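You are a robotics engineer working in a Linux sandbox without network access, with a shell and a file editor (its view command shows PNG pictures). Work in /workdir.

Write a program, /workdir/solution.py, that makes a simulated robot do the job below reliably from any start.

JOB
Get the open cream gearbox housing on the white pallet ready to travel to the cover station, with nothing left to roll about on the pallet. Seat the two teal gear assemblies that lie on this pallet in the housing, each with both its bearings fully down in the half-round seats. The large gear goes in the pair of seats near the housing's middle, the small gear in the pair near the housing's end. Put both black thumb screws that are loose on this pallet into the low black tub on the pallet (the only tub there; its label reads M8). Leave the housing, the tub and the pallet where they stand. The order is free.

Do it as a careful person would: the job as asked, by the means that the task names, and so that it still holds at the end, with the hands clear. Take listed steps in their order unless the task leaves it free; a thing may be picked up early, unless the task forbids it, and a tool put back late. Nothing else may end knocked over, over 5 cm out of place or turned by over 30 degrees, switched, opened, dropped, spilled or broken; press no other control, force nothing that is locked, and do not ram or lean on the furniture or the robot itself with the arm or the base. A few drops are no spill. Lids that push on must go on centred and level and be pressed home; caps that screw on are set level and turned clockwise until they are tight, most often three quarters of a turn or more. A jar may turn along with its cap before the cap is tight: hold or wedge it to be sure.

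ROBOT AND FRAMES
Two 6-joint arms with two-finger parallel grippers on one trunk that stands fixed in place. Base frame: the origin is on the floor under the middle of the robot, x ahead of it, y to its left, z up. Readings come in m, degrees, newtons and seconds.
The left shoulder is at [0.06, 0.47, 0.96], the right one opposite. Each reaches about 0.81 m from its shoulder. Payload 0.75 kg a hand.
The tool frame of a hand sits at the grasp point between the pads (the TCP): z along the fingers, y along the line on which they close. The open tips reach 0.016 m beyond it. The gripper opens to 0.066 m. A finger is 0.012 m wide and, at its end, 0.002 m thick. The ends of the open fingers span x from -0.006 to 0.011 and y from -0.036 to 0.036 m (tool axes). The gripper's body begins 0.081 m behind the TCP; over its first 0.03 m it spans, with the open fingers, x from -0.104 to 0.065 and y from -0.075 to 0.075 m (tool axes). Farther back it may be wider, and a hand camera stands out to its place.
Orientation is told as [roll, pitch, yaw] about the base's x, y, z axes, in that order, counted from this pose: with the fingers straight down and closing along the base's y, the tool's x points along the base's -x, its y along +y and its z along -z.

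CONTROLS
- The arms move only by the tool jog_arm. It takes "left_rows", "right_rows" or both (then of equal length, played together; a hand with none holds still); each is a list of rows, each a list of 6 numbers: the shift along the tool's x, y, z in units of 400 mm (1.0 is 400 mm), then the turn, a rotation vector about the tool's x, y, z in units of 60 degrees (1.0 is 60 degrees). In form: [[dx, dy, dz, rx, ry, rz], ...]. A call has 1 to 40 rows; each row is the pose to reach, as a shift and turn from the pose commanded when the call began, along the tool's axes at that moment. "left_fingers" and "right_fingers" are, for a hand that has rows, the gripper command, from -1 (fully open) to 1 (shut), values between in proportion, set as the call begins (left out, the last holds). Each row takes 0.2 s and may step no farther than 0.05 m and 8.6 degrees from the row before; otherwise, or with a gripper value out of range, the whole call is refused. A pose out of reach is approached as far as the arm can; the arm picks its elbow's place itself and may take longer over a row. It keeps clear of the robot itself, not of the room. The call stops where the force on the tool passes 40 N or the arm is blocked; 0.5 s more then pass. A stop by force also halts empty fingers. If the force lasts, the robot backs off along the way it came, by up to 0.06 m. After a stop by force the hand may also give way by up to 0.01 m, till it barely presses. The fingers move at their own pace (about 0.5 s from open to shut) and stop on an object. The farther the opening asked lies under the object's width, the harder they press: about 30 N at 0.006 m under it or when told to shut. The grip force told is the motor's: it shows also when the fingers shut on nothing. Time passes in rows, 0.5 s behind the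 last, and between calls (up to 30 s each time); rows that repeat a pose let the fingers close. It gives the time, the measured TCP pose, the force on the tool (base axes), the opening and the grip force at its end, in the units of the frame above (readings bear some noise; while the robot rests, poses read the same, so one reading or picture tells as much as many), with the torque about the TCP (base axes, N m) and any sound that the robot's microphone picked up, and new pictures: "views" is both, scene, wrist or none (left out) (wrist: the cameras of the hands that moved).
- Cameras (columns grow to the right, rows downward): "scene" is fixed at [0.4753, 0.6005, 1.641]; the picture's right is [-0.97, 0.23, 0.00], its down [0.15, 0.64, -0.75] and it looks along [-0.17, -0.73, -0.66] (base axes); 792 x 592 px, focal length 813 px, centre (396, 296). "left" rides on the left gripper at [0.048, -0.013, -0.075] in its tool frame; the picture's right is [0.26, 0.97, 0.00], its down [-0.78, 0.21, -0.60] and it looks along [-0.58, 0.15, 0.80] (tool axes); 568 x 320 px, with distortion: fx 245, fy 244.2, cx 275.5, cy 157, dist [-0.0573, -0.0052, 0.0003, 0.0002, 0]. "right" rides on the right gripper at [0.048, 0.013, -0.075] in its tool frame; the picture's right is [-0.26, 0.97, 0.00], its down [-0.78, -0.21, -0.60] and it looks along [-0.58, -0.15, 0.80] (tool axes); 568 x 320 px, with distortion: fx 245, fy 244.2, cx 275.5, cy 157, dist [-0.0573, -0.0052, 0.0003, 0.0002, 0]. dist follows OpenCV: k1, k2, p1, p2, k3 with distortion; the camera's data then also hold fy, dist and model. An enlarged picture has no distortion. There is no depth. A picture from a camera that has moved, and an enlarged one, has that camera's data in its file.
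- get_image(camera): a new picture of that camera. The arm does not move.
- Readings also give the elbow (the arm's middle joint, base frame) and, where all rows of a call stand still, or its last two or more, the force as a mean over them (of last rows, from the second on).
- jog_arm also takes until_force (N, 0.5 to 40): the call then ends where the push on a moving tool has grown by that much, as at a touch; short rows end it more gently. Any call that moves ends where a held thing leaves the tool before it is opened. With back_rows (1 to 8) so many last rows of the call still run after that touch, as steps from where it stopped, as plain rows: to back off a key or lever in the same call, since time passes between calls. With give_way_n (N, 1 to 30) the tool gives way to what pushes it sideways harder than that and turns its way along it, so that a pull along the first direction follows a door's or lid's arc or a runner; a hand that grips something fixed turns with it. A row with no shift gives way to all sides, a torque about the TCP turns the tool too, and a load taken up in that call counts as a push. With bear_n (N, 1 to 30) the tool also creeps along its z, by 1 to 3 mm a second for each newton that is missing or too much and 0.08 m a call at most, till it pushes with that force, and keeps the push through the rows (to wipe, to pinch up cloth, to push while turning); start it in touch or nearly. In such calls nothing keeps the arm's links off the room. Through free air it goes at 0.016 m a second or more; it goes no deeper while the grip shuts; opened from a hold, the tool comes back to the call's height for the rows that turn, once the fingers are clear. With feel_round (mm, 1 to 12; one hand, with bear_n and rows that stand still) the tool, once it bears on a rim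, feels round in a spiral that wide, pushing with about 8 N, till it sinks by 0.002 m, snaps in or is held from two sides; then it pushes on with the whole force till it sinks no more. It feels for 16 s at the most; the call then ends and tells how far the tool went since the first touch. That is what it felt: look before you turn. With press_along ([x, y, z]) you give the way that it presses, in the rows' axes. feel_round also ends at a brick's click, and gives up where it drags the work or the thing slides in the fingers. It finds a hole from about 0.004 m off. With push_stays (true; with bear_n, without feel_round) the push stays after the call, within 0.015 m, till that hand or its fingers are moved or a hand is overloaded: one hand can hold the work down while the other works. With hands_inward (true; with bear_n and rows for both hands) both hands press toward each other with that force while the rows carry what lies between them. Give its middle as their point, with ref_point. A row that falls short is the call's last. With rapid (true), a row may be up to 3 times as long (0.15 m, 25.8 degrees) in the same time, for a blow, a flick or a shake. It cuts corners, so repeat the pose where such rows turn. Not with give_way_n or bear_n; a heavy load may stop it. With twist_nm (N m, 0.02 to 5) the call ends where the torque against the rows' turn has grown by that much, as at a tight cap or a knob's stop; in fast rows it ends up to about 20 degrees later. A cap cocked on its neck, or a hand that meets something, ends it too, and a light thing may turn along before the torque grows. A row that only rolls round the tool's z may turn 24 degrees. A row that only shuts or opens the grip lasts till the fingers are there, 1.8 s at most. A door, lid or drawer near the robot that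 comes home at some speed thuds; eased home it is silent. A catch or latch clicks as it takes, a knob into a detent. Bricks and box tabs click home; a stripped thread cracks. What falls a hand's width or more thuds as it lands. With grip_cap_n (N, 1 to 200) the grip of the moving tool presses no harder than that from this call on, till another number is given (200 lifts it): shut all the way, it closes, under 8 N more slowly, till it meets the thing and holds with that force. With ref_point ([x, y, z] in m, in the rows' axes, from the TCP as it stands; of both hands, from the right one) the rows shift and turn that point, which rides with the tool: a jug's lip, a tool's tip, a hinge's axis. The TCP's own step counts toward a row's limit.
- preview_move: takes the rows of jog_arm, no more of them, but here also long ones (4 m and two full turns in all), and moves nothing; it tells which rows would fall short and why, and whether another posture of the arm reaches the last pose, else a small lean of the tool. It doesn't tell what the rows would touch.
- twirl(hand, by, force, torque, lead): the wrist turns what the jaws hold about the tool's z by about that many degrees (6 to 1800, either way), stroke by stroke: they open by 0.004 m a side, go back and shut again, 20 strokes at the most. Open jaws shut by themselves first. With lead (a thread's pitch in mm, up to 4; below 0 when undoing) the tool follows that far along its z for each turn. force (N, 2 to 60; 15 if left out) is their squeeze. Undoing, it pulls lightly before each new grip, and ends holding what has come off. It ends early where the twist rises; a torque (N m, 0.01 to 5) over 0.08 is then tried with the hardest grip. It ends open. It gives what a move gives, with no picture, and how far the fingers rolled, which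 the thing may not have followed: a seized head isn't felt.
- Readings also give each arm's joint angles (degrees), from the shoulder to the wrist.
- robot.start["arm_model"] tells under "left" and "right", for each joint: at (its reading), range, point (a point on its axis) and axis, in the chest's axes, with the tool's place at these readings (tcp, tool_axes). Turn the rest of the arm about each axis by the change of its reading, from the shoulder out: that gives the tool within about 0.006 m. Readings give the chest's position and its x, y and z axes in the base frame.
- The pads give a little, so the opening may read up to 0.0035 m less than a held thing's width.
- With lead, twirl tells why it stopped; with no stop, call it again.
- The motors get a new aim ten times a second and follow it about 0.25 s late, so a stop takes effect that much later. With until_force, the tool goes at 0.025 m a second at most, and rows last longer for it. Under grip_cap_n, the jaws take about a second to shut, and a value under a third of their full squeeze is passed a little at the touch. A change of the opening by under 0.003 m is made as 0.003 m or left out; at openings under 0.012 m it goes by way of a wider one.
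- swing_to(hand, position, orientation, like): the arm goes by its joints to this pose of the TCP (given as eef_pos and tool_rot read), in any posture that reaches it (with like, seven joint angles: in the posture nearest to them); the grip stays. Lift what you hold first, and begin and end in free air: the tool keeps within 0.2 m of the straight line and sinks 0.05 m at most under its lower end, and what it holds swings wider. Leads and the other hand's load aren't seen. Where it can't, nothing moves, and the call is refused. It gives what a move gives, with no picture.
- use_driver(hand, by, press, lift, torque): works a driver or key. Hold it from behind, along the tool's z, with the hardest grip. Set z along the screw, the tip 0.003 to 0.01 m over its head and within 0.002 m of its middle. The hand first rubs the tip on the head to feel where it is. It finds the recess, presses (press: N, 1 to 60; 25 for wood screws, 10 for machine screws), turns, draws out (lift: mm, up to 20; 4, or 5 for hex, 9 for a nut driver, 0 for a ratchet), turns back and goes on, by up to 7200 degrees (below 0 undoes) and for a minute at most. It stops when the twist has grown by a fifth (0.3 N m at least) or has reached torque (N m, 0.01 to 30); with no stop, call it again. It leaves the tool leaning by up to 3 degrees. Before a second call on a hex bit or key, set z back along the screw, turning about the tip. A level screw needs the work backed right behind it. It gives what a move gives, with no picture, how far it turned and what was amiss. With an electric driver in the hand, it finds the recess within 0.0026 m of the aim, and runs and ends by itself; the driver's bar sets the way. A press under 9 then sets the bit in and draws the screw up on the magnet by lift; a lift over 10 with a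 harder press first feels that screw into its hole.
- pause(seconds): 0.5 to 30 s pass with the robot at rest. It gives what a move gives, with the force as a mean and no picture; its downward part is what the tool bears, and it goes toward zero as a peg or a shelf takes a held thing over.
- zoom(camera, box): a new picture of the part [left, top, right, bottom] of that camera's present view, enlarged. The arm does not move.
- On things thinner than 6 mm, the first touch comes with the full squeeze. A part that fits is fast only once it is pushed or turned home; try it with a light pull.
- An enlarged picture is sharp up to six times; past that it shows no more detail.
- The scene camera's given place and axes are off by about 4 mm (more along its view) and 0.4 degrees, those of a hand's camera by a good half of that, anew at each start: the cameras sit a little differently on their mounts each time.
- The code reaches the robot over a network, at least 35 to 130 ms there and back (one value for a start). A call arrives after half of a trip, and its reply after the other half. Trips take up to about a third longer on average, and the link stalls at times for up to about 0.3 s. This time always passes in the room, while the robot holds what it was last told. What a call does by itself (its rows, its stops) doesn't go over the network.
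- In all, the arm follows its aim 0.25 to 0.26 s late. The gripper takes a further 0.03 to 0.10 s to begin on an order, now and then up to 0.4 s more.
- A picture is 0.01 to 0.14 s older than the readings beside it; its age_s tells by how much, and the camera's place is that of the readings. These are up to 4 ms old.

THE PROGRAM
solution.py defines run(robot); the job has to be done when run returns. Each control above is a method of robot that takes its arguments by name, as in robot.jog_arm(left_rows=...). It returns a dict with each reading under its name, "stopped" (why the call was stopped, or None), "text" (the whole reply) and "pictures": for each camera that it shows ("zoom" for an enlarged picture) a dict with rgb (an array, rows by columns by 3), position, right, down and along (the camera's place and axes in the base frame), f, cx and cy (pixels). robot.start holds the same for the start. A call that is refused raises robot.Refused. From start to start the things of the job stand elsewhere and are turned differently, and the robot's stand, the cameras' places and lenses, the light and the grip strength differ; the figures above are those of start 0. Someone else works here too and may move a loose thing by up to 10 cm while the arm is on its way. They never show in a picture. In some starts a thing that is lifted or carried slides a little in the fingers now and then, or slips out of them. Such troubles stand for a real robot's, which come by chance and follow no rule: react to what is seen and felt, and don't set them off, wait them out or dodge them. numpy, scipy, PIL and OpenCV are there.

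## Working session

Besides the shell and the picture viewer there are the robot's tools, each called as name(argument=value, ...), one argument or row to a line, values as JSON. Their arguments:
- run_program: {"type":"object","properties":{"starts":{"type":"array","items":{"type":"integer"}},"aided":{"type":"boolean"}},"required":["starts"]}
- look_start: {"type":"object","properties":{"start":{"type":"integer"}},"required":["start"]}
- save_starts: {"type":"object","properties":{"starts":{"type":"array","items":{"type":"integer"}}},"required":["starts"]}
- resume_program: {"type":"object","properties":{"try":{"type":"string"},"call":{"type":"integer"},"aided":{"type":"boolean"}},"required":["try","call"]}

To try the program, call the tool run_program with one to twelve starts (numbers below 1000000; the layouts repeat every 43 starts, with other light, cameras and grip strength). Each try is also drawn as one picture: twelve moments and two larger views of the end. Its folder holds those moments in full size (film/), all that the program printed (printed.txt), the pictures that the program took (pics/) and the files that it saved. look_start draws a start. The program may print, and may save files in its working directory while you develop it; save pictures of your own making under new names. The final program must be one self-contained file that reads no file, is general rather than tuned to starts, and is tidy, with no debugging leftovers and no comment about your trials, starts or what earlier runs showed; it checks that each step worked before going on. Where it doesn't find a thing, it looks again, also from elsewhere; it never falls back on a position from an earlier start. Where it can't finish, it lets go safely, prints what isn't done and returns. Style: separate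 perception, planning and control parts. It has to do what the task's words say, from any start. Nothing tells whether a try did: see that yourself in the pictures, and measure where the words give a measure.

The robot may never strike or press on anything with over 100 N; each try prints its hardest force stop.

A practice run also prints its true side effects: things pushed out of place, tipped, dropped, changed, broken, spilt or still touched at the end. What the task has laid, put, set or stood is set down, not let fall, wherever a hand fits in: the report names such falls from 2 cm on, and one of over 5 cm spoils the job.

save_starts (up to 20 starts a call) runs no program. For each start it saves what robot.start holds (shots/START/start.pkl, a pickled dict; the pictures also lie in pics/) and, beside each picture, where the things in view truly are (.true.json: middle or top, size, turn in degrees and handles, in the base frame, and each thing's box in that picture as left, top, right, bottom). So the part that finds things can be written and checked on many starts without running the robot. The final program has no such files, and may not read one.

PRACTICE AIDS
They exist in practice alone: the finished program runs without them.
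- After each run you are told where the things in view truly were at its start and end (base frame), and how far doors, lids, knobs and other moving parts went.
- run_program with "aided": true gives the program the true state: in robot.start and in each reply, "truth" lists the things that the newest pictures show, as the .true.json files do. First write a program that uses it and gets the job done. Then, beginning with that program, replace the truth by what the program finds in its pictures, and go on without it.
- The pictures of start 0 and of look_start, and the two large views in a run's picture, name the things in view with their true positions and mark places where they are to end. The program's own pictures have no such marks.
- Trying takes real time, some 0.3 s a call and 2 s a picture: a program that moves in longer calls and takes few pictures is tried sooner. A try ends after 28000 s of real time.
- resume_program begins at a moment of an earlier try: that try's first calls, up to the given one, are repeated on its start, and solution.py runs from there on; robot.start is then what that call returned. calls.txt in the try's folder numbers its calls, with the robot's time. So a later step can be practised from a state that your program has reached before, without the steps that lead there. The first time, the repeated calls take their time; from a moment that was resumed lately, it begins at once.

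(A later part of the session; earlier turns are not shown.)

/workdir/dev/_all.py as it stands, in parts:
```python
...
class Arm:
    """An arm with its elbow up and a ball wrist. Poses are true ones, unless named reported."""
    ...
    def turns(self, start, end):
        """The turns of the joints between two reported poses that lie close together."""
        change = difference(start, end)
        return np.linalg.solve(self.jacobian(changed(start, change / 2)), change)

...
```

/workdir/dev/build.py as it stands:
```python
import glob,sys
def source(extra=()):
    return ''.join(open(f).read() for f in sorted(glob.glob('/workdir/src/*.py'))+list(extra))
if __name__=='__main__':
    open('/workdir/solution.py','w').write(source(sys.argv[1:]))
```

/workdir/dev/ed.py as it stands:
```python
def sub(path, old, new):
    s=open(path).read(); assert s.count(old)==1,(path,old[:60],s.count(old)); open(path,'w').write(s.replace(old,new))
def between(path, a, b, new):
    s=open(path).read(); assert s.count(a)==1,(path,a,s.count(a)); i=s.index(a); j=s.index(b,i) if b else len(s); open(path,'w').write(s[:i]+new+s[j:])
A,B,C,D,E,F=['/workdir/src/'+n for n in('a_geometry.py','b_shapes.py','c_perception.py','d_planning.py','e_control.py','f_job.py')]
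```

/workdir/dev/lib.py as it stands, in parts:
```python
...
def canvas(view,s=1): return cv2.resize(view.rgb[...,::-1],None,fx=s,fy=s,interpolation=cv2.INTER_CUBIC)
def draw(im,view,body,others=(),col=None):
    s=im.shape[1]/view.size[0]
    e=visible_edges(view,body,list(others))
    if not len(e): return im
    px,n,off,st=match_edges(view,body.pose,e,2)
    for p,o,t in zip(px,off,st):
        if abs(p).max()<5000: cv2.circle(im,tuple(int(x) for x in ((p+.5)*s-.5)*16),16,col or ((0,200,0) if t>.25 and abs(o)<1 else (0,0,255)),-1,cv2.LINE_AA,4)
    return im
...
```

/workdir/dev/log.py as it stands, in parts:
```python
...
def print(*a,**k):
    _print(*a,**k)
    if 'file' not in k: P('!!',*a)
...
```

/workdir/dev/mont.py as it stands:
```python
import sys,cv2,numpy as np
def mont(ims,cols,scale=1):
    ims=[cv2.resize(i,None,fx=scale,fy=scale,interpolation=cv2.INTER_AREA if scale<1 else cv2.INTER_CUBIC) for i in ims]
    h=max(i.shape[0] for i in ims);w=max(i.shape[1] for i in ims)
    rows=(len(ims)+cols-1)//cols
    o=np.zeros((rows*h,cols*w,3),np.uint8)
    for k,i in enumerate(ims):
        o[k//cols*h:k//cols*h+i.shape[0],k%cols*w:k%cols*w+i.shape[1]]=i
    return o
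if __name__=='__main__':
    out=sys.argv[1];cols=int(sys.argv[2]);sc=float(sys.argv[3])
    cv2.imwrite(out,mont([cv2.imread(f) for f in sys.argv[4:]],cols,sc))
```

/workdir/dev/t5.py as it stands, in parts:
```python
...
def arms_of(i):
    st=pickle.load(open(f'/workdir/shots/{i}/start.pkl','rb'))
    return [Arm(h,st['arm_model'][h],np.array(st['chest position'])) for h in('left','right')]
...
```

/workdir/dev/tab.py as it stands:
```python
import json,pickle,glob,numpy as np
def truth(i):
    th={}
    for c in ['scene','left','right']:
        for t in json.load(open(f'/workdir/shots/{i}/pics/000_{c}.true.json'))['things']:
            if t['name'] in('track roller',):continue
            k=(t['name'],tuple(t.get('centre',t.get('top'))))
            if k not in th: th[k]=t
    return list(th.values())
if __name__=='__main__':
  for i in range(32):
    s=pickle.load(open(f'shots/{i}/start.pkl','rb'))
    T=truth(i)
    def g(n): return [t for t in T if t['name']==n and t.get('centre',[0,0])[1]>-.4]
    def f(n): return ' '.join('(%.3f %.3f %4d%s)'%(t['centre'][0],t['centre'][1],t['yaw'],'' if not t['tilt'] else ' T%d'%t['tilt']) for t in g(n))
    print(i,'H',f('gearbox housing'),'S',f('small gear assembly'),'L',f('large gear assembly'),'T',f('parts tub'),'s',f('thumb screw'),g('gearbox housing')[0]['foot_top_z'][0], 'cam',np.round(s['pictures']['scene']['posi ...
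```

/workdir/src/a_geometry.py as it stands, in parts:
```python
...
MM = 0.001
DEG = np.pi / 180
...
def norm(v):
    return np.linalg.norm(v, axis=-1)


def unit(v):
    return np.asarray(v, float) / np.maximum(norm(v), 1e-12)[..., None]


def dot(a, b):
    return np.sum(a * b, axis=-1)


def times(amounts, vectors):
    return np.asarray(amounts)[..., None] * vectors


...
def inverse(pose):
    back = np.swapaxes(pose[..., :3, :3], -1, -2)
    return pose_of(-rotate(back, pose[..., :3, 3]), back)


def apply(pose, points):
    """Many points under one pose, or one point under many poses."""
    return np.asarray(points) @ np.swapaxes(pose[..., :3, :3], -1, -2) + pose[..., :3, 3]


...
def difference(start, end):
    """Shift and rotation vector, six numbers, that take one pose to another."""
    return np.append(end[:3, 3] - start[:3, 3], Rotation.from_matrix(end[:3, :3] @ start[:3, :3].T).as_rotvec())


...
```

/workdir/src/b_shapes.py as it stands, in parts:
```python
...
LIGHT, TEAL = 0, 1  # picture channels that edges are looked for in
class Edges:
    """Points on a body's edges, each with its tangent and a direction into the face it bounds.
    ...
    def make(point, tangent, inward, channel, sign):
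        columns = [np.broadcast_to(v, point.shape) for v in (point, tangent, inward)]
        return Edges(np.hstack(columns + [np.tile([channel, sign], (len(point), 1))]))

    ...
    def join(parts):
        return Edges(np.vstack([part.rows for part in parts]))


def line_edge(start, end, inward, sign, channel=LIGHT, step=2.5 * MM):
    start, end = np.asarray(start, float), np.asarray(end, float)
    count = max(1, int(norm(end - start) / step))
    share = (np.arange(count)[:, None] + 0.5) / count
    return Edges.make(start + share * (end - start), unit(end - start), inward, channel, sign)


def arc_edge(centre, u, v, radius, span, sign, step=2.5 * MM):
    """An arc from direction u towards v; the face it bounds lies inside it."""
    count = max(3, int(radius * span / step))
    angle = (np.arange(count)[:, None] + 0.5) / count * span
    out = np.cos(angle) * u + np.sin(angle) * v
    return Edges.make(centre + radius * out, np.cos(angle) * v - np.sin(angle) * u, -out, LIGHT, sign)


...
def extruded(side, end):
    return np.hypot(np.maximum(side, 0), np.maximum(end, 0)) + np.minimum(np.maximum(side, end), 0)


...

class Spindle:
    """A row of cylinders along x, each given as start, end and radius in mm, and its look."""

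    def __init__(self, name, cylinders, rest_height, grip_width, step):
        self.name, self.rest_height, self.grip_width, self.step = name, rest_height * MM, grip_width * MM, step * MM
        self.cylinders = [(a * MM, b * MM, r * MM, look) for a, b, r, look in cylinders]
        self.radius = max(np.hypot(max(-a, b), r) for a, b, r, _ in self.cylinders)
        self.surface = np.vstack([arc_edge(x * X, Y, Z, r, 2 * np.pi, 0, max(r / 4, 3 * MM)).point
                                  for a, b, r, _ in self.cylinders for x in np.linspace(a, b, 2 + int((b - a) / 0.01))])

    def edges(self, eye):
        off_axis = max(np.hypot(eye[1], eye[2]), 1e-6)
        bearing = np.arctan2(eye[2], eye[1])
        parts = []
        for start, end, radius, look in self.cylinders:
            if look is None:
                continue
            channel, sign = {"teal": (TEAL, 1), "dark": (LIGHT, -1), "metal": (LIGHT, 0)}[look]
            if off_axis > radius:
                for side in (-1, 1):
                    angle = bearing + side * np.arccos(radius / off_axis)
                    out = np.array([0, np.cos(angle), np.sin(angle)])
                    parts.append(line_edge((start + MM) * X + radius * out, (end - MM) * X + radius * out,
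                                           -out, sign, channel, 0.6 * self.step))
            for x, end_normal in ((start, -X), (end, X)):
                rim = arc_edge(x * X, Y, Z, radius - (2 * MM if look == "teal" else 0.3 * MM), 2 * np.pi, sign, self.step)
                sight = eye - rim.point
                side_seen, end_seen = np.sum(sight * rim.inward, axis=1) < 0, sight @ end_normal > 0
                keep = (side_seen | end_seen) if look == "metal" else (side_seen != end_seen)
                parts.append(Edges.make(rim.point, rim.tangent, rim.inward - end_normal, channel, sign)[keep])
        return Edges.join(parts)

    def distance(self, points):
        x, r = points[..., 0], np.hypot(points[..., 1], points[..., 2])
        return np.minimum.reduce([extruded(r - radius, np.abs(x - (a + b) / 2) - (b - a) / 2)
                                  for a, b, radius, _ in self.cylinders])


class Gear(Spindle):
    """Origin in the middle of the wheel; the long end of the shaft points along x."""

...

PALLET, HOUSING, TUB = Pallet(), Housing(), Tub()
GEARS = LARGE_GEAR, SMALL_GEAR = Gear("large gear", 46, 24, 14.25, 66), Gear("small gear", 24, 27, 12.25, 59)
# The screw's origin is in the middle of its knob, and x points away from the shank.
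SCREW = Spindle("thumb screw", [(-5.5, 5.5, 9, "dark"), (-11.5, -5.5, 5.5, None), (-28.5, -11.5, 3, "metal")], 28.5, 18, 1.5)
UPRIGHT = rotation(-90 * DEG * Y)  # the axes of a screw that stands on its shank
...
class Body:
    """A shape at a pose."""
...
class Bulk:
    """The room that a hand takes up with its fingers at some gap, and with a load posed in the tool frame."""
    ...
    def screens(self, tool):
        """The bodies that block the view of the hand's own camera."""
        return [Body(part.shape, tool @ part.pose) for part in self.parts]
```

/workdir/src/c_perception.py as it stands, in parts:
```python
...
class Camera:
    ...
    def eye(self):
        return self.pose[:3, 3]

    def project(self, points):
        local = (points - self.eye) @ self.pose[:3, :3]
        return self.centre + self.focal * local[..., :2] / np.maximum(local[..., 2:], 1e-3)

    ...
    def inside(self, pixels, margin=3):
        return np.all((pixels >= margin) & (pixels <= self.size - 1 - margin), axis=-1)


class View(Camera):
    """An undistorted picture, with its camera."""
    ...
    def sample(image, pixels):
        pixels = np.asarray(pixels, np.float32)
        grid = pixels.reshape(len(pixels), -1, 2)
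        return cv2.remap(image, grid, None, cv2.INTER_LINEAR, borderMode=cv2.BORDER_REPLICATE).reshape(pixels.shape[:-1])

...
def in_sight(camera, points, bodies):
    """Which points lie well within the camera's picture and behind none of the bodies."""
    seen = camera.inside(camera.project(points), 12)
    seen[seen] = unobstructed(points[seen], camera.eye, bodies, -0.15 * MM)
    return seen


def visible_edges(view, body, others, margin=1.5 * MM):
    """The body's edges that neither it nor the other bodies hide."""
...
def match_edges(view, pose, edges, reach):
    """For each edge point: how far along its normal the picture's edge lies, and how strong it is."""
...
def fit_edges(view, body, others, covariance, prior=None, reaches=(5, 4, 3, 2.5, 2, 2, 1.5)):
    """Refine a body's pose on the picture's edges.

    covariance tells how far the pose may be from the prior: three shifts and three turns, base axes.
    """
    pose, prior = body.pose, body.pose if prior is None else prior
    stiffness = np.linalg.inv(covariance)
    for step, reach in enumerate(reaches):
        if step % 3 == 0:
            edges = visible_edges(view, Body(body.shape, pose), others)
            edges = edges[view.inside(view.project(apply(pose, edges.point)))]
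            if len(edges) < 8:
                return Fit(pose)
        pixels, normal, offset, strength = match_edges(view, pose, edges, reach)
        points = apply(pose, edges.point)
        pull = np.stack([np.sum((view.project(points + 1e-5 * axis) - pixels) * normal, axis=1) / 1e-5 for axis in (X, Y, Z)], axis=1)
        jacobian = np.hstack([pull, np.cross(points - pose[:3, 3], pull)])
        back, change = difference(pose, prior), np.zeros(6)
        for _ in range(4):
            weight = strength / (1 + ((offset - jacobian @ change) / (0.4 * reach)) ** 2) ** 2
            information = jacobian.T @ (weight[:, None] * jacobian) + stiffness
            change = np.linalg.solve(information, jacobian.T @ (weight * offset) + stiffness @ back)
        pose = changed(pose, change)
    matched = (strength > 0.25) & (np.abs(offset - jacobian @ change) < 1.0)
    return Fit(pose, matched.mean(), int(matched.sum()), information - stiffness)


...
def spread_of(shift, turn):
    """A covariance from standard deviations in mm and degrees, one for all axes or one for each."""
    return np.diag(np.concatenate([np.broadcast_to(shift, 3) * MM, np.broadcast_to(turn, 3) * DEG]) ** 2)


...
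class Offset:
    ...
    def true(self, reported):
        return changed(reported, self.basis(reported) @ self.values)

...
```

View /tmp/m1.jpg

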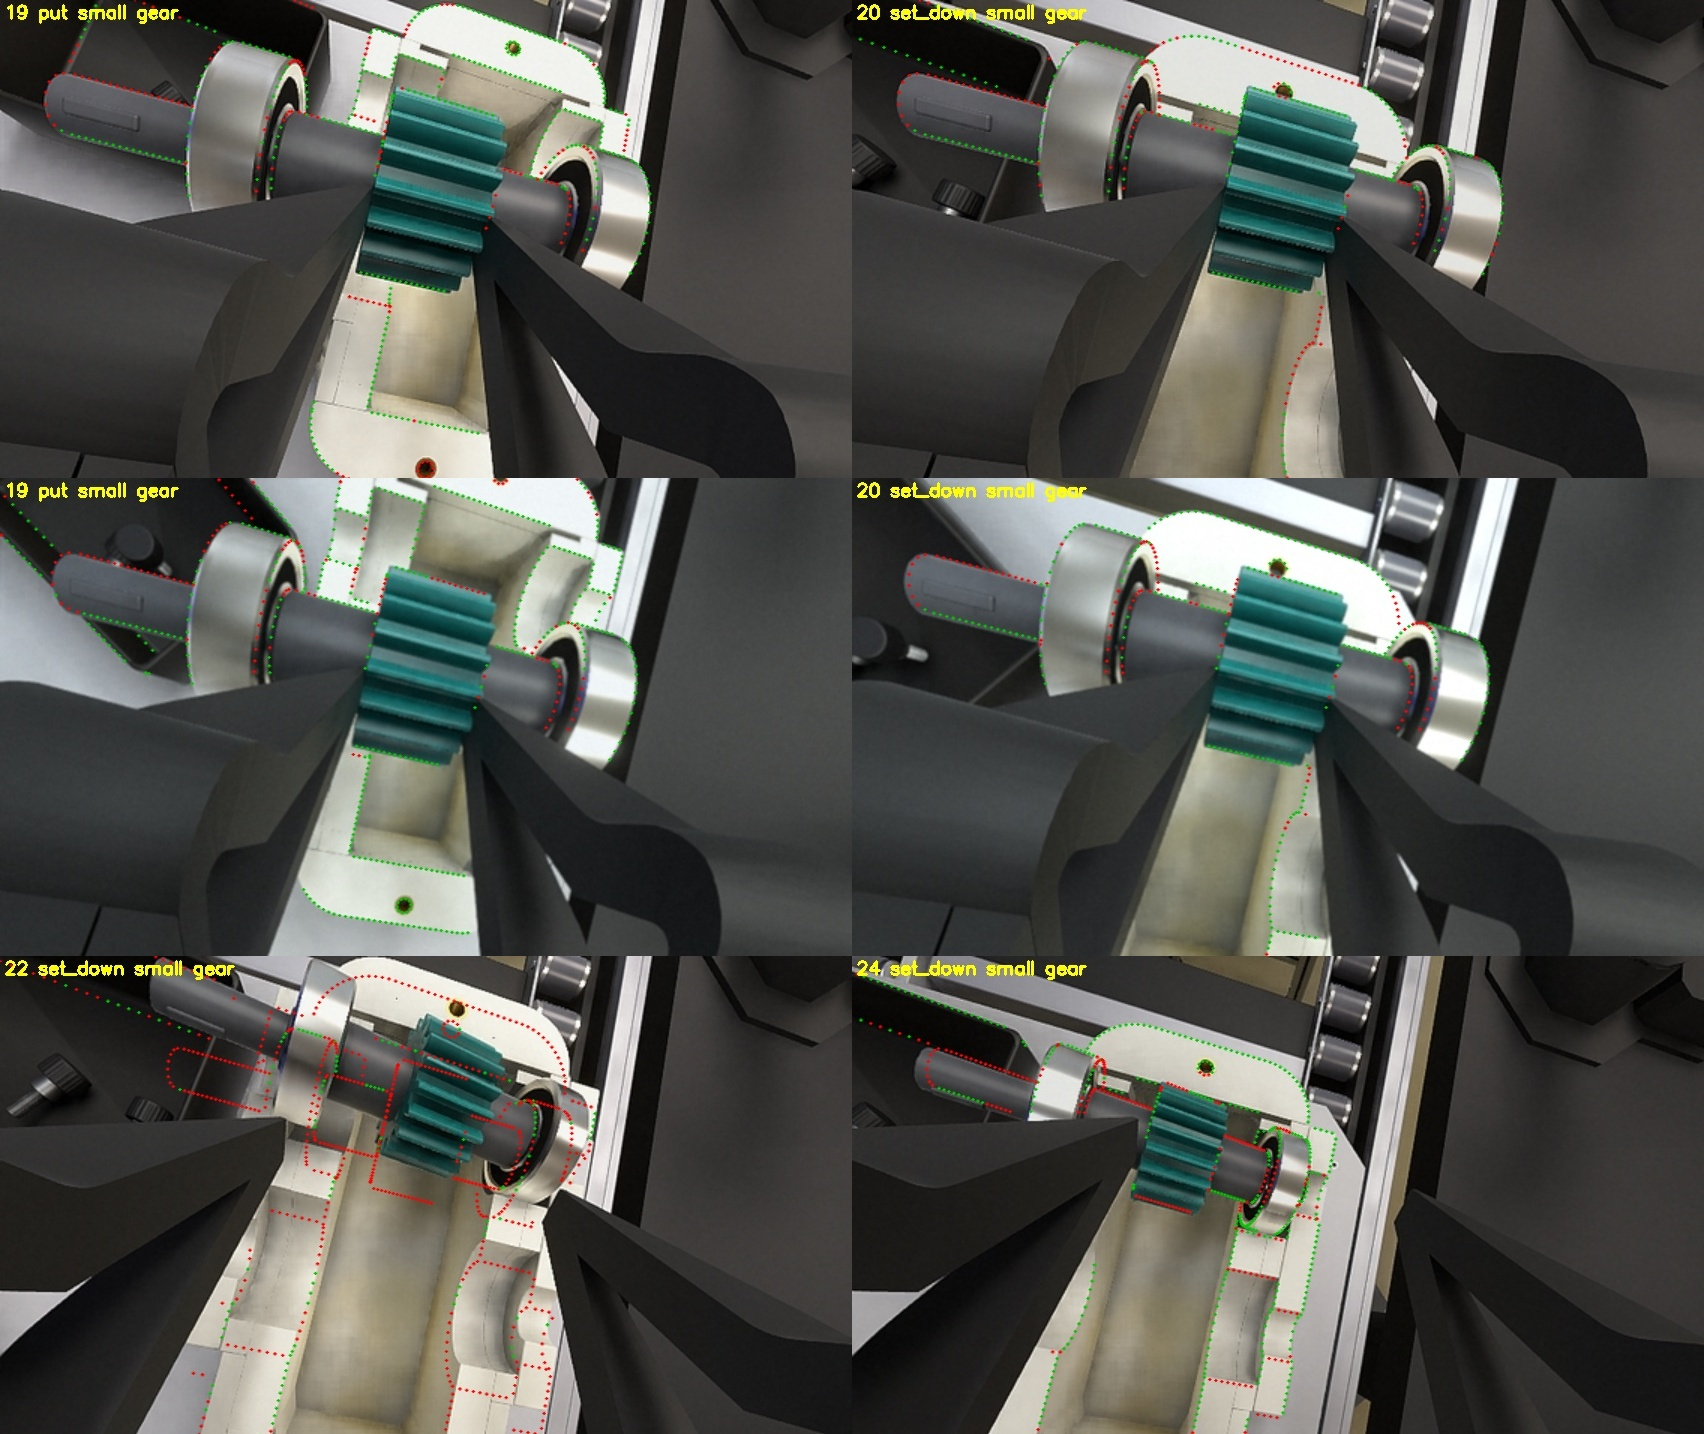

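```bash
cd /workdir && cat > dev/mv.py <<'E'
from lib import *
from t5 import arms_of
d=sys.argv[1]; REC,M=pickle.load(open(d+'/rec.pkl','rb')); A={a.name:a for a in arms_of(4)}
for k,(h,a,g,b,aim0,aim1,learnt,n,load,ok) in enumerate(M):
    if len(sys.argv)>2 and (load or '')[:5]!=sys.argv[2]: continue
    if n>8: continue
    R=A[h]; ask=R.turns(a,g)/DEG; got=R.turns(a,b)/DEG; l0=R.turns(a,aim0)/DEG; l1=R.turns(b,aim1)/DEG
    print('%3d'%k,'%d'%n,' | '.join('%5.2f %5.2f %5.2f'%(ask[j],got[j],l1[j]) for j in range(5)),(difference(g,b)[:3]*1000).round(1))
E
python dev/mv.py runs/013_start13 small; python dev/mv.py runs/013_start13 large;  python dev/mv.py runs/013_start4 small; python dev/mv.py runs/013_start4 large
```

```text
 30 4  0.00 -0.01  0.01 | -1.07 -0.84 -1.91 | -3.91 -3.88 -0.60 |  0.53  0.53  0.59 |  4.76  4.84  0.02 [-0.3  0.  -1.9]
 32 6 -7.61 -7.79  0.08 |  5.02  4.34  0.60 | -3.05 -1.88 -1.68 |  3.86  3.97  0.22 | -5.54 -6.36  0.13 [-1.7  0.1  0.4]
 33 2 -0.02 -0.22  0.10 | -0.27 -0.03 -2.33 |  2.74  2.99  0.45 |  0.10  0.49 -0.06 | -2.40 -2.45 -0.65 [-0.8 -0.3 -4.6]
 34 1  0.20  0.03  0.34 | -0.25 -0.56 -2.24 | -0.26  0.12 -0.95 | -0.39 -0.32 -0.25 |  0.05 -0.07  0.01 [-1.9 -0.1  0.9]
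 35 1  0.08  0.27  0.23 |  0.00  0.01 -2.23 |  0.00 -0.80 -0.23 |  0.21  0.40  0.15 | -0.21 -0.01 -0.86 [2.8 0.5 4.7]
 36 1 -0.09 -0.23  0.04 |  0.30 -0.04  0.25 |  0.42  1.73 -0.78 | -0.47 -0.33 -0.32 |  0.14 -0.01  0.14 [-2.9  1.9 -5. ]
 37 1  0.14  0.23  0.26 |  0.34  0.27  0.32 | -1.31 -1.50 -1.14 | -0.14 -0.36 -0.06 |  0.15  0.49 -0.14 [-0.4  0.6  1.9]
 38 2 -0.09 -0.25  0.06 | -0.22 -0.06 -2.03 |  2.62  1.58  0.72 | -0.06 -0.14 -0.20 | -2.33 -2.17 -1.02 [-0.1 -2.9  5.1]
 39 1  0.16  0.21  0.30 | -0.17 -0.32 -2.39 |  1.05  1.43  0.02 |  0.08  0.13  0.23 | -0.16 -0.71 -0.42 [ 1.1  0.1 -0.2]
 40 2 -0.05 -0.28  0.13 | -0.01 -0.12 -2.37 |  1.64  1.15  0.63 | -0.33 -0.08 -0.52 | -1.16 -1.30 -0.83 [-0.3 -2.1  4.3]
 41 1  0.23  0.16  0.42 |  0.11  0.02 -1.17 |  0.49  0.64  0.34 | -0.25 -0.34 -0.45 |  0.14  0.23  0.04 [-1.4 -0.1 -0. ]
 42 2  0.07  0.23  0.24 | -0.00 -0.04 -1.00 |  1.73  1.94  0.17 | -0.19 -0.62 -0.10 | -1.74 -2.17 -0.45 [ 1.  -0.3  0. ]
 43 1 -0.15 -0.04 -0.21 |  0.02 -0.11 -0.61 |  0.19  0.20  0.22 |  0.36  0.12  0.53 |  0.06  0.38 -0.13 [-0.5  1.   1.2]
 52 4  0.00 -0.04  0.15 | -0.40 -0.28 -2.97 | -4.64 -5.13 -0.53 |  0.97  1.50  0.30 |  3.16  3.55 -0.03 [-0.1  0.6  0.1]
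 54 8 -3.18 -3.28  0.18 | -6.63 -6.71 -2.25 | 17.08 17.86  0.20 | -0.24  0.13 -0.39 | -10.60 -11.07 -0.49 [-0.4  0.9 -4.4]
 55 1 -0.25 -0.34  0.17 | -0.19 -0.08 -2.45 |  1.81  1.96  0.86 | -0.29 -0.07 -0.52 | -2.00 -1.74 -1.24 [-1.2  0.6 -2.7]
 56 1  0.24  0.28  0.44 |  0.01 -0.31 -2.09 |  0.00  0.83  0.08 | -0.73 -0.76 -0.49 | -0.33 -0.98 -0.52 [-0.1  1.  -1.7]
 57 1 -0.19 -0.28  0.17 |  0.22  0.13  0.16 |  0.88  1.51  0.28 |  0.13  0.39  0.21 | -0.97 -1.53 -0.60 [-0.1  0.4 -3. ]
 58 1  0.28  0.24  0.51 | -0.00 -0.01  0.15 |  0.00  0.26  0.06 | -0.96 -1.04 -0.41 |  0.03 -0.16 -0.12 [-0.5 -0.2 -1.3]
 59 1 -0.14 -0.18  0.11 |  0.18  0.30 -0.03 |  0.70  0.70  0.48 |  0.38  0.68  0.19 | -0.76 -0.66 -0.86 [ 0.2  0.5 -1.7]
 60 1  0.03 -0.06  0.54 |  0.01 -0.00  0.08 |  1.52  1.58  0.42 | -0.73 -0.83 -0.34 | -1.54 -1.68 -0.70 [-0.6 -0.8  0.1]
 61 1  0.09  0.09  0.51 |  0.05  0.02  0.10 |  0.27  0.18  0.52 |  0.00 -0.54  0.23 | -0.18 -0.42 -0.50 [-0.1 -1.7  1.9]
 34 4 -0.00 -0.08  0.72 | -0.99 -0.70 -2.03 | -3.94 -3.83 -0.74 |  0.63  1.04  0.14 |  4.66  4.99 -0.20 [-0.9  1.3 -3.7]
 36 6 -7.52 -7.39  0.32 |  4.59  5.28 -0.28 | -2.45 -2.80 -0.34 |  3.01  3.01  0.25 | -4.93 -4.74 -0.76 [ 1.9 -0.3 -5.4]
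 37 2 -0.38 -0.52  0.57 |  0.60  0.90  0.11 |  0.38  0.90 -0.22 | -0.01  0.26 -0.11 | -1.68 -2.03 -0.23 [-0.3 -0.5 -6.7]
 38 1  0.14  0.00  0.67 | -0.30 -0.55 -2.34 | -0.52  0.02 -1.24 | -0.28 -0.22 -0.08 |  0.34  0.02  0.32 [-1.3 -0.2 -0.5]
 39 1  0.13  0.02  0.84 | -0.01 -0.06 -2.35 |  0.01 -0.15 -1.03 | -0.14 -0.05 -0.13 | -0.13 -0.15 -0.31 [-0.6 -0.7  1.7]
 40 2  0.12  0.24  0.78 |  0.02 -0.45 -1.65 |  2.05  2.67 -0.32 | -0.52 -0.83  0.34 | -1.42 -1.87  0.12 [0.3 0.9 2.1]
 41 2 -0.12 -0.15  0.48 |  0.32  0.03  0.49 |  1.38  0.13  1.12 | -0.18 -0.02  0.12 | -1.17 -0.70 -0.48 [ 0.6 -1.1 11. ]
 42 2  0.03 -0.05  0.82 |  0.29  0.14  0.66 |  1.25  0.95  1.42 | -0.16 -0.42  0.33 | -0.47 -0.23 -0.58 [-1.5 -0.9  3.7]
 43 2  0.08  0.24  0.67 |  0.08  0.04  0.68 |  2.14  2.74  0.72 | -0.25 -0.33  0.21 | -1.79 -1.93 -0.19 [ 0.7  1.9 -3.4]
 44 1 -0.17 -0.02  0.30 |  0.04  0.47  0.24 | -0.22 -1.02 -0.65 | -0.03  0.13 -0.04 | -0.19  0.06 -0.48 [ 2.7 -0.3  0.3]
 56 4 -0.00 -0.07  0.63 | -0.39 -0.10 -3.04 | -4.64 -5.37  0.19 |  1.56  1.87  0.30 |  3.20  3.77 -0.62 [-0.4 -0.4  0.2]
 58 6 -0.85 -0.73  0.40 | -0.63 -0.56 -2.77 |  6.75  6.39  0.24 | -0.72 -0.28 -0.10 | -5.55 -5.26 -0.69 [1.9 1.3 0.7]
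 59 2 -0.21 -0.29  0.55 | -0.56 -0.57 -2.69 |  3.55  3.02  0.41 | -1.10 -0.65 -0.23 | -2.86 -2.58 -0.67 [ 0.4 -0.1  2.7]
 60 2  0.09  0.20  0.82 | -0.08 -0.59 -2.18 |  2.57  3.17 -0.35 | -0.95 -0.90 -0.11 | -2.00 -2.78  0.20 [1.6 1.1 2.2]
 61 1 -0.30 -0.40  0.62 | -0.02 -0.15 -2.19 |  0.02  0.17 -0.32 |  0.43  0.67 -0.03 |  0.14  0.23  0.06 [-1.   0.5 -0.1]
 62 2  0.28  0.35  0.85 |  0.66  0.69  0.37 |  0.95  0.55  0.23 | -1.20 -1.18 -0.18 | -0.95 -0.50 -0.49 [0.2 0.4 1.8]
 63 2 -0.07 -0.16  0.61 |  0.04  0.37  0.05 |  2.02  1.57  0.56 | -0.52 -0.55 -0.14 | -1.91 -1.85 -0.41 [ 0.1 -1.8 -0.4]
 64 1  0.09  0.15  0.85 | -0.31 -0.29 -2.72 |  0.79  0.68  0.53 | -0.08 -0.44  0.20 | -0.38 -0.30 -0.46 [-0.2 -0.5  0.9]
```

```bash
cd /workdir && cat >> dev/lib.py <<'E'
SH={s.name:s for s in(HOUSING,TUB,SCREW,*GEARS)}
def recview(r):
    c=r['cam']; v=View(dict(rgb=cv2.imdecode(r['rgb'],1),f=r['focal'],cx=r['centre'][0]+.5,cy=r['centre'][1]+.5,position=c[:3,3],along=c[:3,2],down=c[:3,1]))
    a=ARMS[r['hand']]; a.offset.values=r['offset']; tool=a.offset.true(r['reported'])
    B=[(Body(SH[n],p),s) for n,p,s in r['things']]
    if r['load']: B.append((Body(SH[r['load'][0]],tool@r['load'][1]),True))
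    return v,B,Bulk(r['gap']).screens(tool),tool
_st=pickle.load(open('/workdir/shots/4/start.pkl','rb')); ARMS={h:Arm(h,_st['arm_model'][h],np.array(_st['chest position'])) for h in('left','right')}
E
cat > dev/g1.py <<'E'
from lib import *
from collections import defaultdict
S=defaultdict(list); prof=defaultdict(list)
for d,ks in(('013_start13',range(14,35)),('013_start4',[14,15,16,17,18,19,20,25,26,27,28,29,30,31,32,33,34])):
    REC,_=pickle.load(open(f'runs/{d}/rec.pkl','rb'))
    for k in ks:
        v,B,scr,tool=recview(REC[k])
        for b,seen in B:
            if b.shape not in GEARS: continue
            oth=scr+[o for o,_ in B if o is not b]
            f=fit_edges(v,b,oth,spread_of(1.5,1.5))
            if f.share<.48 or f.count<100: continue
            e=visible_edges(v,Body(b.shape,f.pose),oth); e=e[v.inside(v.project(apply(f.pose,e.point)))]
            px,n,off,st=match_edges(v,f.pose,e,4); eye=apply(inverse(f.pose),v.eye)
            mm=norm(e.point-eye)/v.focal*1000
            inw=np.where(e.sign<0,-1,1)
            for p,t,o,s,m,w in zip(e.point,e.tangent,off,st,mm,inw):
                r=np.hypot(p[1],p[2])*1000; out=unit(p*[0,1,1]); side=(eye-p)@out>0
                key=(b.shape.name[:5],'line',round(r,1)) if abs(t[0])>.9 else (b.shape.name[:5],'rim',round(r,1),round(abs(p[0])*1000,1),'side' if side else '-','far' if (eye[0]-p[0])*p[0]<0 else 'near')
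                S[key].append((o*w,s,m))
            # profile of the bearing face that is seen
            for x in(-37,37):
                if (eye[0]*1000-x)*x<-600:
                    a=np.linspace(0,2*np.pi,72); R=np.arange(10,25,.5)
                    P=np.stack([np.full((72,len(R)),x),np.outer(np.cos(a),R),np.outer(np.sin(a),R)],-1)*MM; W=apply(f.pose,P.reshape(-1,3))
                    ok=(in_sight(v,W,oth+[Body(b.shape,f.pose)])).reshape(72,-1); L=v.sample(v.light,v.project(W).reshape(72,-1,2))
                    prof[b.shape.name].append(np.where(ok,L,np.nan))
for k in sorted(S,key=str):
    a=np.array(S[k]); g=a[:,1]>.25
    if len(a)>25: print(k,len(a),'strong %.2f match %.2f'%(g.mean(),(g&(abs(a[:,0])<1)).mean()),'inward px q',np.percentile(a[g,0],[15,50,85]).round(1),'mm %.2f'%np.median(a[g,0]*a[g,2]))
for k,p in prof.items(): print(k,dict(zip(np.arange(10,25,.5).tolist(),np.nan_to_num(np.nanmedian(np.vstack(p),0)).astype(int).tolist())))
E
python dev/g1.py 2>&1 | grep -v Warn
```

```text
  return fnb._ureduce(a, func=_nanmedian, keepdims=keepdims,
('large', 'line', np.float64(14.2)) 588 strong 0.97 match 0.76 inward px q [-0.2  0.1  1.2] mm 0.06
('large', 'line', np.float64(14.3)) 112 strong 0.96 match 0.77 inward px q [-0.4  0.1  1.2] mm 0.06
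('large', 'line', np.float64(23.5)) 365 strong 0.99 match 0.80 inward px q [-0.4  0.1  1. ] mm 0.05
('large', 'line', np.float64(46.0)) 532 strong 0.99 match 0.72 inward px q [-0.7  0.   1.1] mm 0.00
('large', 'line', np.float64(6.8)) 427 strong 0.76 match 0.66 inward px q [-0.4  0.   0.3] mm 0.01
('large', 'line', np.float64(6.9)) 30 strong 1.00 match 0.90 inward px q [-0.1  0.1  0.4] mm 0.05
('large', 'rim', np.float64(14.0), np.float64(12.0), '-', 'far') 27 strong 0.89 match 0.15 inward px q [0.8 1.5 2. ] mm 0.87
('large', 'rim', np.float64(14.0), np.float64(12.0), 'side', 'near') 81 strong 0.74 match 0.46 inward px q [-3.2 -0.1  0.6] mm -0.10
('large', 'rim', np.float64(14.0), np.float64(37.0), 'side', 'far') 396 strong 0.57 match 0.18 inward px q [-2.4 -0.1  1.6] mm -0.04
('large', 'rim', np.float64(23.2), np.float64(37.0), '-', 'far') 392 strong 0.97 match 0.49 inward px q [-0.4  0.9  2.4] mm 0.49
('large', 'rim', np.float64(23.2), np.float64(37.0), 'side', 'far') 630 strong 0.98 match 0.50 inward px q [-1.2  0.3  1.9] mm 0.15
('large', 'rim', np.float64(23.2), np.float64(51.0), 'side', 'far') 607 strong 0.97 match 0.67 inward px q [-0.7  0.1  1.1] mm 0.06
('large', 'rim', np.float64(44.0), np.float64(12.0), '-', 'near') 452 strong 0.99 match 0.70 inward px q [-0.3  0.3  1.4] mm 0.18
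('large', 'rim', np.float64(44.0), np.float64(12.0), 'side', 'far') 564 strong 0.99 match 0.78 inward px q [-0.8  0.   0.6] mm 0.01
('large', 'rim', np.float64(6.6), np.float64(66.0), 'side', 'far') 126 strong 0.76 match 0.48 inward px q [-1.4 -0.6  0.7] mm -0.32
('large', 'rim', np.float64(6.6), np.float64(88.5), 'side', 'far') 91 strong 0.55 match 0.43 inward px q [-0.8 -0.   0.7] mm -0.01
('small', 'line', np.float64(12.2)) 746 strong 0.94 match 0.64 inward px q [0.  0.5 1.6] mm 0.27
('small', 'line', np.float64(12.3)) 145 strong 0.98 match 0.74 inward px q [-0.2  0.4  1.3] mm 0.26
('small', 'line', np.float64(23.5)) 396 strong 0.98 match 0.85 inward px q [-0.5  0.1  0.6] mm 0.05
('small', 'line', np.float64(24.0)) 600 strong 1.00 match 0.77 inward px q [-1.3 -0.2  0.2] mm -0.12
('small', 'line', np.float64(6.8)) 784 strong 0.90 match 0.69 inward px q [-0.2  0.1  1.3] mm 0.05
('small', 'line', np.float64(6.9)) 82 strong 0.87 match 0.68 inward px q [-0.2  0.   0.3] mm 0.02
('small', 'rim', np.float64(12.0), np.float64(13.5), '-', 'far') 28 strong 0.57 match 0.50 inward px q [-0.9 -0.5  0.1] mm -0.21
('small', 'rim', np.float64(12.0), np.float64(13.5), 'side', 'near') 54 strong 0.61 match 0.46 inward px q [-1.2 -0.6  0.5] mm -0.45
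('small', 'rim', np.float64(12.0), np.float64(37.0), 'side', 'far') 516 strong 0.81 match 0.45 inward px q [-2.  -0.8 -0. ] mm -0.43
('small', 'rim', np.float64(22.0), np.float64(13.5), '-', 'near') 79 strong 0.94 match 0.49 inward px q [-1.3 -0.   1.9] mm -0.01
('small', 'rim', np.float64(22.0), np.float64(13.5), 'side', 'far') 362 strong 1.00 match 0.80 inward px q [-0.6  0.1  0.9] mm 0.04
('small', 'rim', np.float64(23.2), np.float64(37.0), '-', 'far') 437 strong 0.92 match 0.53 inward px q [-0.1  0.7  2.5] mm 0.38
('small', 'rim', np.float64(23.2), np.float64(37.0), 'side', 'far') 816 strong 0.99 match 0.51 inward px q [-1.4 -0.1  1.6] mm -0.06
('small', 'rim', np.float64(23.2), np.float64(37.0), 'side', 'near') 44 strong 1.00 match 0.45 inward px q [0.1 1.  2.3] mm 0.74
('small', 'rim', np.float64(23.2), np.float64(51.0), 'side', 'far') 912 strong 0.98 match 0.80 inward px q [-0.7  0.   0.8] mm 0.00
('small', 'rim', np.float64(6.6), np.float64(59.0), 'side', 'far') 68 strong 0.94 match 0.87 inward px q [-0.6 -0.2 -0. ] mm -0.18
('small', 'rim', np.float64(6.6), np.float64(88.5), 'side', 'far') 173 strong 0.60 match 0.50 inward px q [-0.7 -0.   0.5] mm -0.01
small gear {10.0: 0, 10.5: 47, 11.0: 48, 11.5: 49, 12.0: 52, 12.5: 58, 13.0: 61, 13.5: 63, 14.0: 61, 14.5: 57, 15.0: 52, 15.5: 49, 16.0: 45, 16.5: 42, 17.0: 42, 17.5: 42, 18.0: 42, 18.5: 45, 19.0: 51, 19.5: 61, 20.0: 68, 20.5: 77, 21.0: 88, 21.5: 95, 22.0: 100, 22.5: 105, 23.0: 108, 23.5: 113, 24.0: 116, 24.5: 124}
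large gear {10.0: 0, 10.5: 0, 11.0: 0, 11.5: 57, 12.0: 52, 12.5: 44, 13.0: 45, 13.5: 48, 14.0: 47, 14.5: 44, 15.0: 39, 15.5: 35, 16.0: 32, 16.5: 32, 17.0: 32, 17.5: 34, 18.0: 37, 18.5: 43, 19.0: 51, 19.5: 61, 20.0: 72, 20.5: 82, 21.0: 93, 21.5: 100, 22.0: 106, 22.5: 111, 23.0: 113, 23.5: 120, 24.0: 127, 24.5: 139}
```

```bash
cd /workdir && cat > /tmp/c.py <<'E'
import sys; sys.path.insert(0,'/workdir/dev')
from lib import *
ims=[]
for d,k in(('013_start13',16),('013_start13',26),('013_start4',15),('013_start13',34)):
    REC,_=pickle.load(open(f'runs/{d}/rec.pkl','rb')); v,B,scr,tool=recview(REC[k])
    b=min((b for b,s in B if b.shape in GEARS),key=lambda b:norm(b.position-tool[:3,3]))
    f=fit_edges(v,b,scr,spread_of(1.5,1.5)); b=Body(b.shape,f.pose)
    c=v.project(b.position); im=canvas(v,3); draw(im,v,b,scr+[o for o,_ in B if o.shape is not b.shape])
    x0=int(np.clip(c[0]*3-450,0,im.shape[1]-900)); y0=int(np.clip(c[1]*3-250,0,im.shape[0]-500)); ims.append(im[y0:y0+500,x0:x0+900])
cv2.imwrite('/tmp/m1.jpg',np.vstack([np.hstack(ims[:2]),np.hstack(ims[2:])]))
E
python /tmp/c.py
```

```text
(no output)
```

View /tmp/m1.jpg

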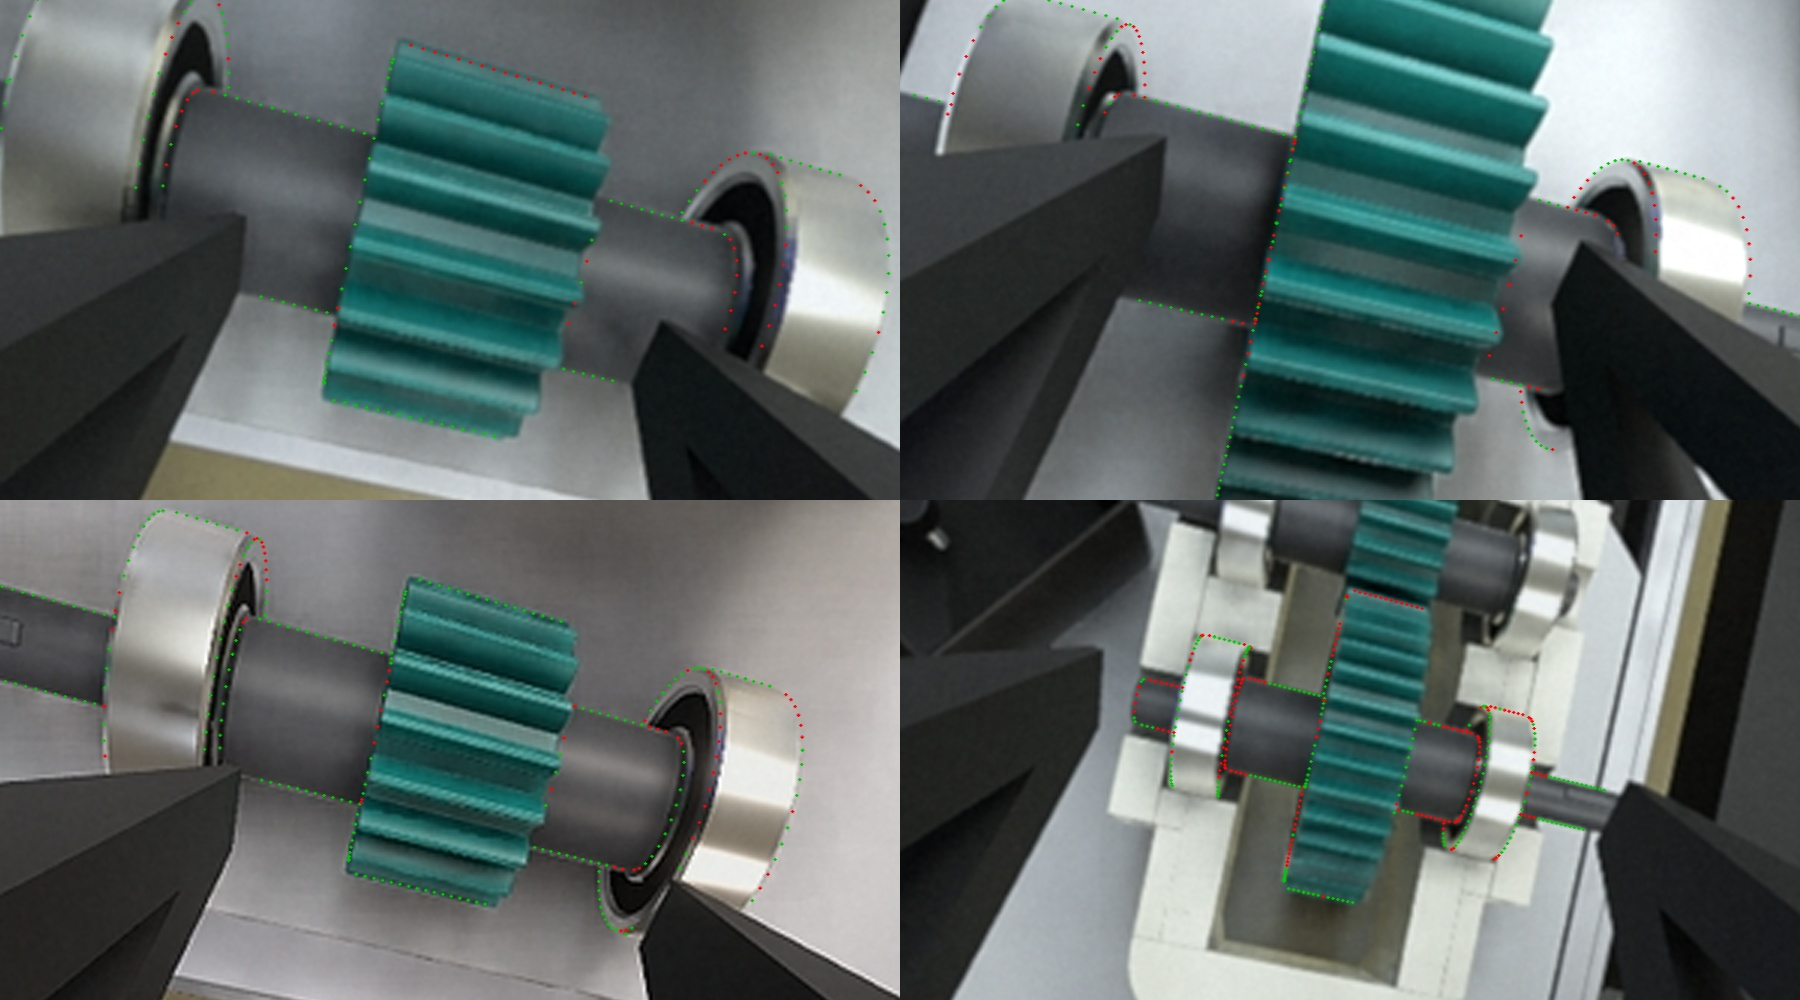

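```bash
cd /workdir && cat > /tmp/e.py <<'EOF'
import sys; sys.path.insert(0,'/workdir/dev')
from ed import *
between(B,"class Spindle:","PALLET, HOUSING",'''class Spindle:
    """A row of cylinders along x, each given as start, end, radius and rounding in mm, and its look."""
    LOOKS = {"teal": (TEAL, 1), "dark": (LIGHT, -1), "metal": (LIGHT, 0)}

    def __init__(self, name, cylinders, rest_height, grip_width, step):
        self.name, self.rest_height, self.grip_width, self.step = name, rest_height * MM, grip_width * MM, step * MM
        self.cylinders = [(*np.array(sizes) * MM, look) for *sizes, look in cylinders]
        self.radius = max(np.hypot(max(-a, b), r) for a, b, r, *_ in self.cylinders)
        self.surface = np.vstack([arc_edge(x * X, Y, Z, r, 2 * np.pi, 0, max(r / 4, 3 * MM)).point
                                  for a, b, r, *_ in self.cylinders for x in np.linspace(a, b, 2 + int((b - a) / 0.01))])

    def edges(self, eye):
        """The outline as seen from the eye."""
        off_axis = max(np.hypot(eye[1], eye[2]), 1e-6)
        parts = []
        for start, end, radius, rounding, look in self.cylinders:
            if look is None:
                continue
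            channel, sign = self.LOOKS[look]
            for side in (-1, 1) if off_axis > radius else ():
                angle = np.arctan2(eye[2], eye[1]) + side * np.arccos(radius / off_axis)
                out = np.array([0, np.cos(angle), np.sin(angle)])
                parts.append(line_edge((start + MM) * X + radius * out, (end - MM) * X + radius * out, -out, sign, channel, 0.6 * self.step))
            for x, normal in ((start, -X), (end, X)):
                if self.distance(x * X + MM * normal + radius * Y) < 0:
                    continue
                rim = arc_edge(x * X - rounding * normal, Y, Z, radius - rounding - 2 * MM * (look == "teal"), 2 * np.pi, sign, self.step)
                side_on, end_on = dot(rim.point - eye, rim.inward), dot(eye - rim.point, normal)
                out = unit(times(np.abs(side_on), normal) - times(np.abs(end_on), rim.inward))
                parts.append(Edges.make(rim.point + rounding * out, rim.tangent, -out, channel, sign)[side_on * end_on < 0])
        return Edges.join(parts)

    def distance(self, points):
        x, r = points[..., 0], np.hypot(points[..., 1], points[..., 2])
        return np.minimum.reduce([extruded(r - radius + rounding, np.abs(x - (a + b) / 2) - (b - a) / 2 + rounding) - rounding
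                                  for a, b, radius, rounding, _ in self.cylinders])


class Gear(Spindle):
    """Origin in the middle of the wheel; the long end of the shaft points along x."""

    def __init__(self, name, wheel_radius, wheel_width, hub_radius, short_end):
        half = wheel_width / 2
        super().__init__(name, [(-half, half, wheel_radius, 0, "teal"), (-37, 37, hub_radius, 0, "dark"),
                                (-51, -37, 23.5, 1, "metal"), (37, 51, 23.5, 1, "metal"),
                                (-short_end, -51, 6.85, 0.5, "dark"), (51, 88.5, 6.85, 0.5, "dark")], wheel_radius, wheel_width, 2.5)
        self.wheel_radius, self.hub_radius = wheel_radius * MM, hub_radius * MM

    def edges(self, eye):
        """The outline, and the rims of the bearings' black seals where they are not seen too much edge-on."""
        seals = [arc_edge(x * MM * X, Y, Z, 19.7 * MM, 2 * np.pi, -1, self.step) for x, way in ((-51, -1), (-37, 1), (37, -1), (51, 1))
                 if way * unit(eye - x * MM * X)[0] > 0.15]
        return Edges.join([super().edges(eye)] + seals)


''')
sub(B,'[(-5.5, 5.5, 9, "dark"), (-11.5, -5.5, 5.5, None), (-28.5, -11.5, 3, "metal")]','[(-5.5, 5.5, 9, 0.7, "dark"), (-11.5, -5.5, 5.5, 0, None), (-28.5, -11.5, 3, 0.5, "metal")]')
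sub(C,"matched = (strength > 0.25) & (np.abs(offset - jacobian @ change) < 1.0)","matched = (strength > 0.25) & (np.abs(offset - jacobian @ change) < np.clip(0.6 * MM * norm(pull), 1.0, 1.6))")
s=open('/workdir/dev/g1.py').read()
s=s.replace("'line',round(r,1))","'line',int(round(r)))").replace("'rim',round(r,1),round(abs(p[0])*1000,1)","'rim',int(r//3*3),int(round(abs(p[0])*1000/4)*4)").replace("            if f.share<.48","            SS.append((round(f.share,2),f.count))\n            if f.share<.48").replace("S=defaultdict(list);","SS=[];S=defaultdict(list);")
s=s[:s.index("for k,p in prof")]+"print(np.percentile([s for s,c in SS if c>80],[0,10,50,90]))\n"
open('/workdir/dev/g1.py','w').write(s)
EOF
python /tmp/e.py; python dev/g1.py 2>&1 | grep -v Warn
```

```text
('large', 'line', 14) 798 strong 0.97 match 0.71 inward px q [-0.2  0.1  1.4] mm 0.09
('large', 'line', 23) 32 strong 1.00 match 0.75 inward px q [-0.1  0.2  1.3] mm 0.16
('large', 'line', 24) 365 strong 0.99 match 0.84 inward px q [-0.3  0.1  1. ] mm 0.05
('large', 'line', 46) 588 strong 0.97 match 0.70 inward px q [-0.4  0.1  2.1] mm 0.06
('large', 'line', 7) 506 strong 0.75 match 0.64 inward px q [-0.3  0.   0.3] mm 0.01
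('large', 'rim', 18, 36, '-', 'far') 317 strong 0.99 match 0.39 inward px q [-0.4  1.1  1.9] mm 0.60
('large', 'rim', 18, 36, 'side', 'far') 492 strong 0.98 match 0.38 inward px q [-2.9 -1.2 -0.1] mm -0.65
('large', 'rim', 21, 36, '-', 'far') 479 strong 0.98 match 0.61 inward px q [-0.4  0.5  1.8] mm 0.30
('large', 'rim', 21, 52, 'side', 'far') 653 strong 0.97 match 0.71 inward px q [-0.7  0.1  1. ] mm 0.06
('large', 'rim', 42, 12, '-', 'near') 468 strong 0.99 match 0.72 inward px q [-0.2  0.4  1.3] mm 0.28
('large', 'rim', 42, 12, 'side', 'far') 623 strong 0.99 match 0.74 inward px q [-0.6  0.1  1. ] mm 0.06
('large', 'rim', 6, 64, 'side', 'far') 127 strong 0.75 match 0.50 inward px q [-1.4 -0.3  0.6] mm -0.15
('large', 'rim', 6, 88, 'side', 'far') 95 strong 0.54 match 0.47 inward px q [-0.5 -0.1  0.1] mm -0.06
('small', 'line', 12) 809 strong 0.94 match 0.66 inward px q [-0.   0.5  1.6] mm 0.25
('small', 'line', 24) 951 strong 0.99 match 0.86 inward px q [-0.7 -0.   0.5] mm -0.01
('small', 'line', 7) 801 strong 0.92 match 0.70 inward px q [-0.2  0.1  1.2] mm 0.03
('small', 'rim', 18, 36, '-', 'far') 370 strong 0.99 match 0.25 inward px q [0.  1.7 2.3] mm 0.99
('small', 'rim', 18, 36, 'side', 'far') 623 strong 0.98 match 0.27 inward px q [-2.4 -1.5 -0.4] mm -0.70
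('small', 'rim', 21, 12, '-', 'near') 49 strong 0.90 match 0.55 inward px q [-1.2  0.1  1.4] mm 0.07
('small', 'rim', 21, 12, 'side', 'far') 361 strong 1.00 match 0.73 inward px q [-0.6  0.3  1.3] mm 0.11
('small', 'rim', 21, 36, '-', 'far') 461 strong 0.96 match 0.64 inward px q [-0.4  0.4  2.3] mm 0.23
('small', 'rim', 21, 36, 'side', 'near') 42 strong 1.00 match 0.60 inward px q [0.1 1.  2.1] mm 0.62
('small', 'rim', 21, 52, 'side', 'far') 816 strong 0.97 match 0.80 inward px q [-0.5  0.   0.8] mm 0.02
('small', 'rim', 6, 60, 'side', 'far') 50 strong 0.96 match 0.88 inward px q [-0.5 -0.2  0. ] mm -0.12
('small', 'rim', 6, 88, 'side', 'far') 149 strong 0.65 match 0.54 inward px q [-0.2  0.1  0.6] mm 0.03
[0.39 0.52 0.72 0.85]
```

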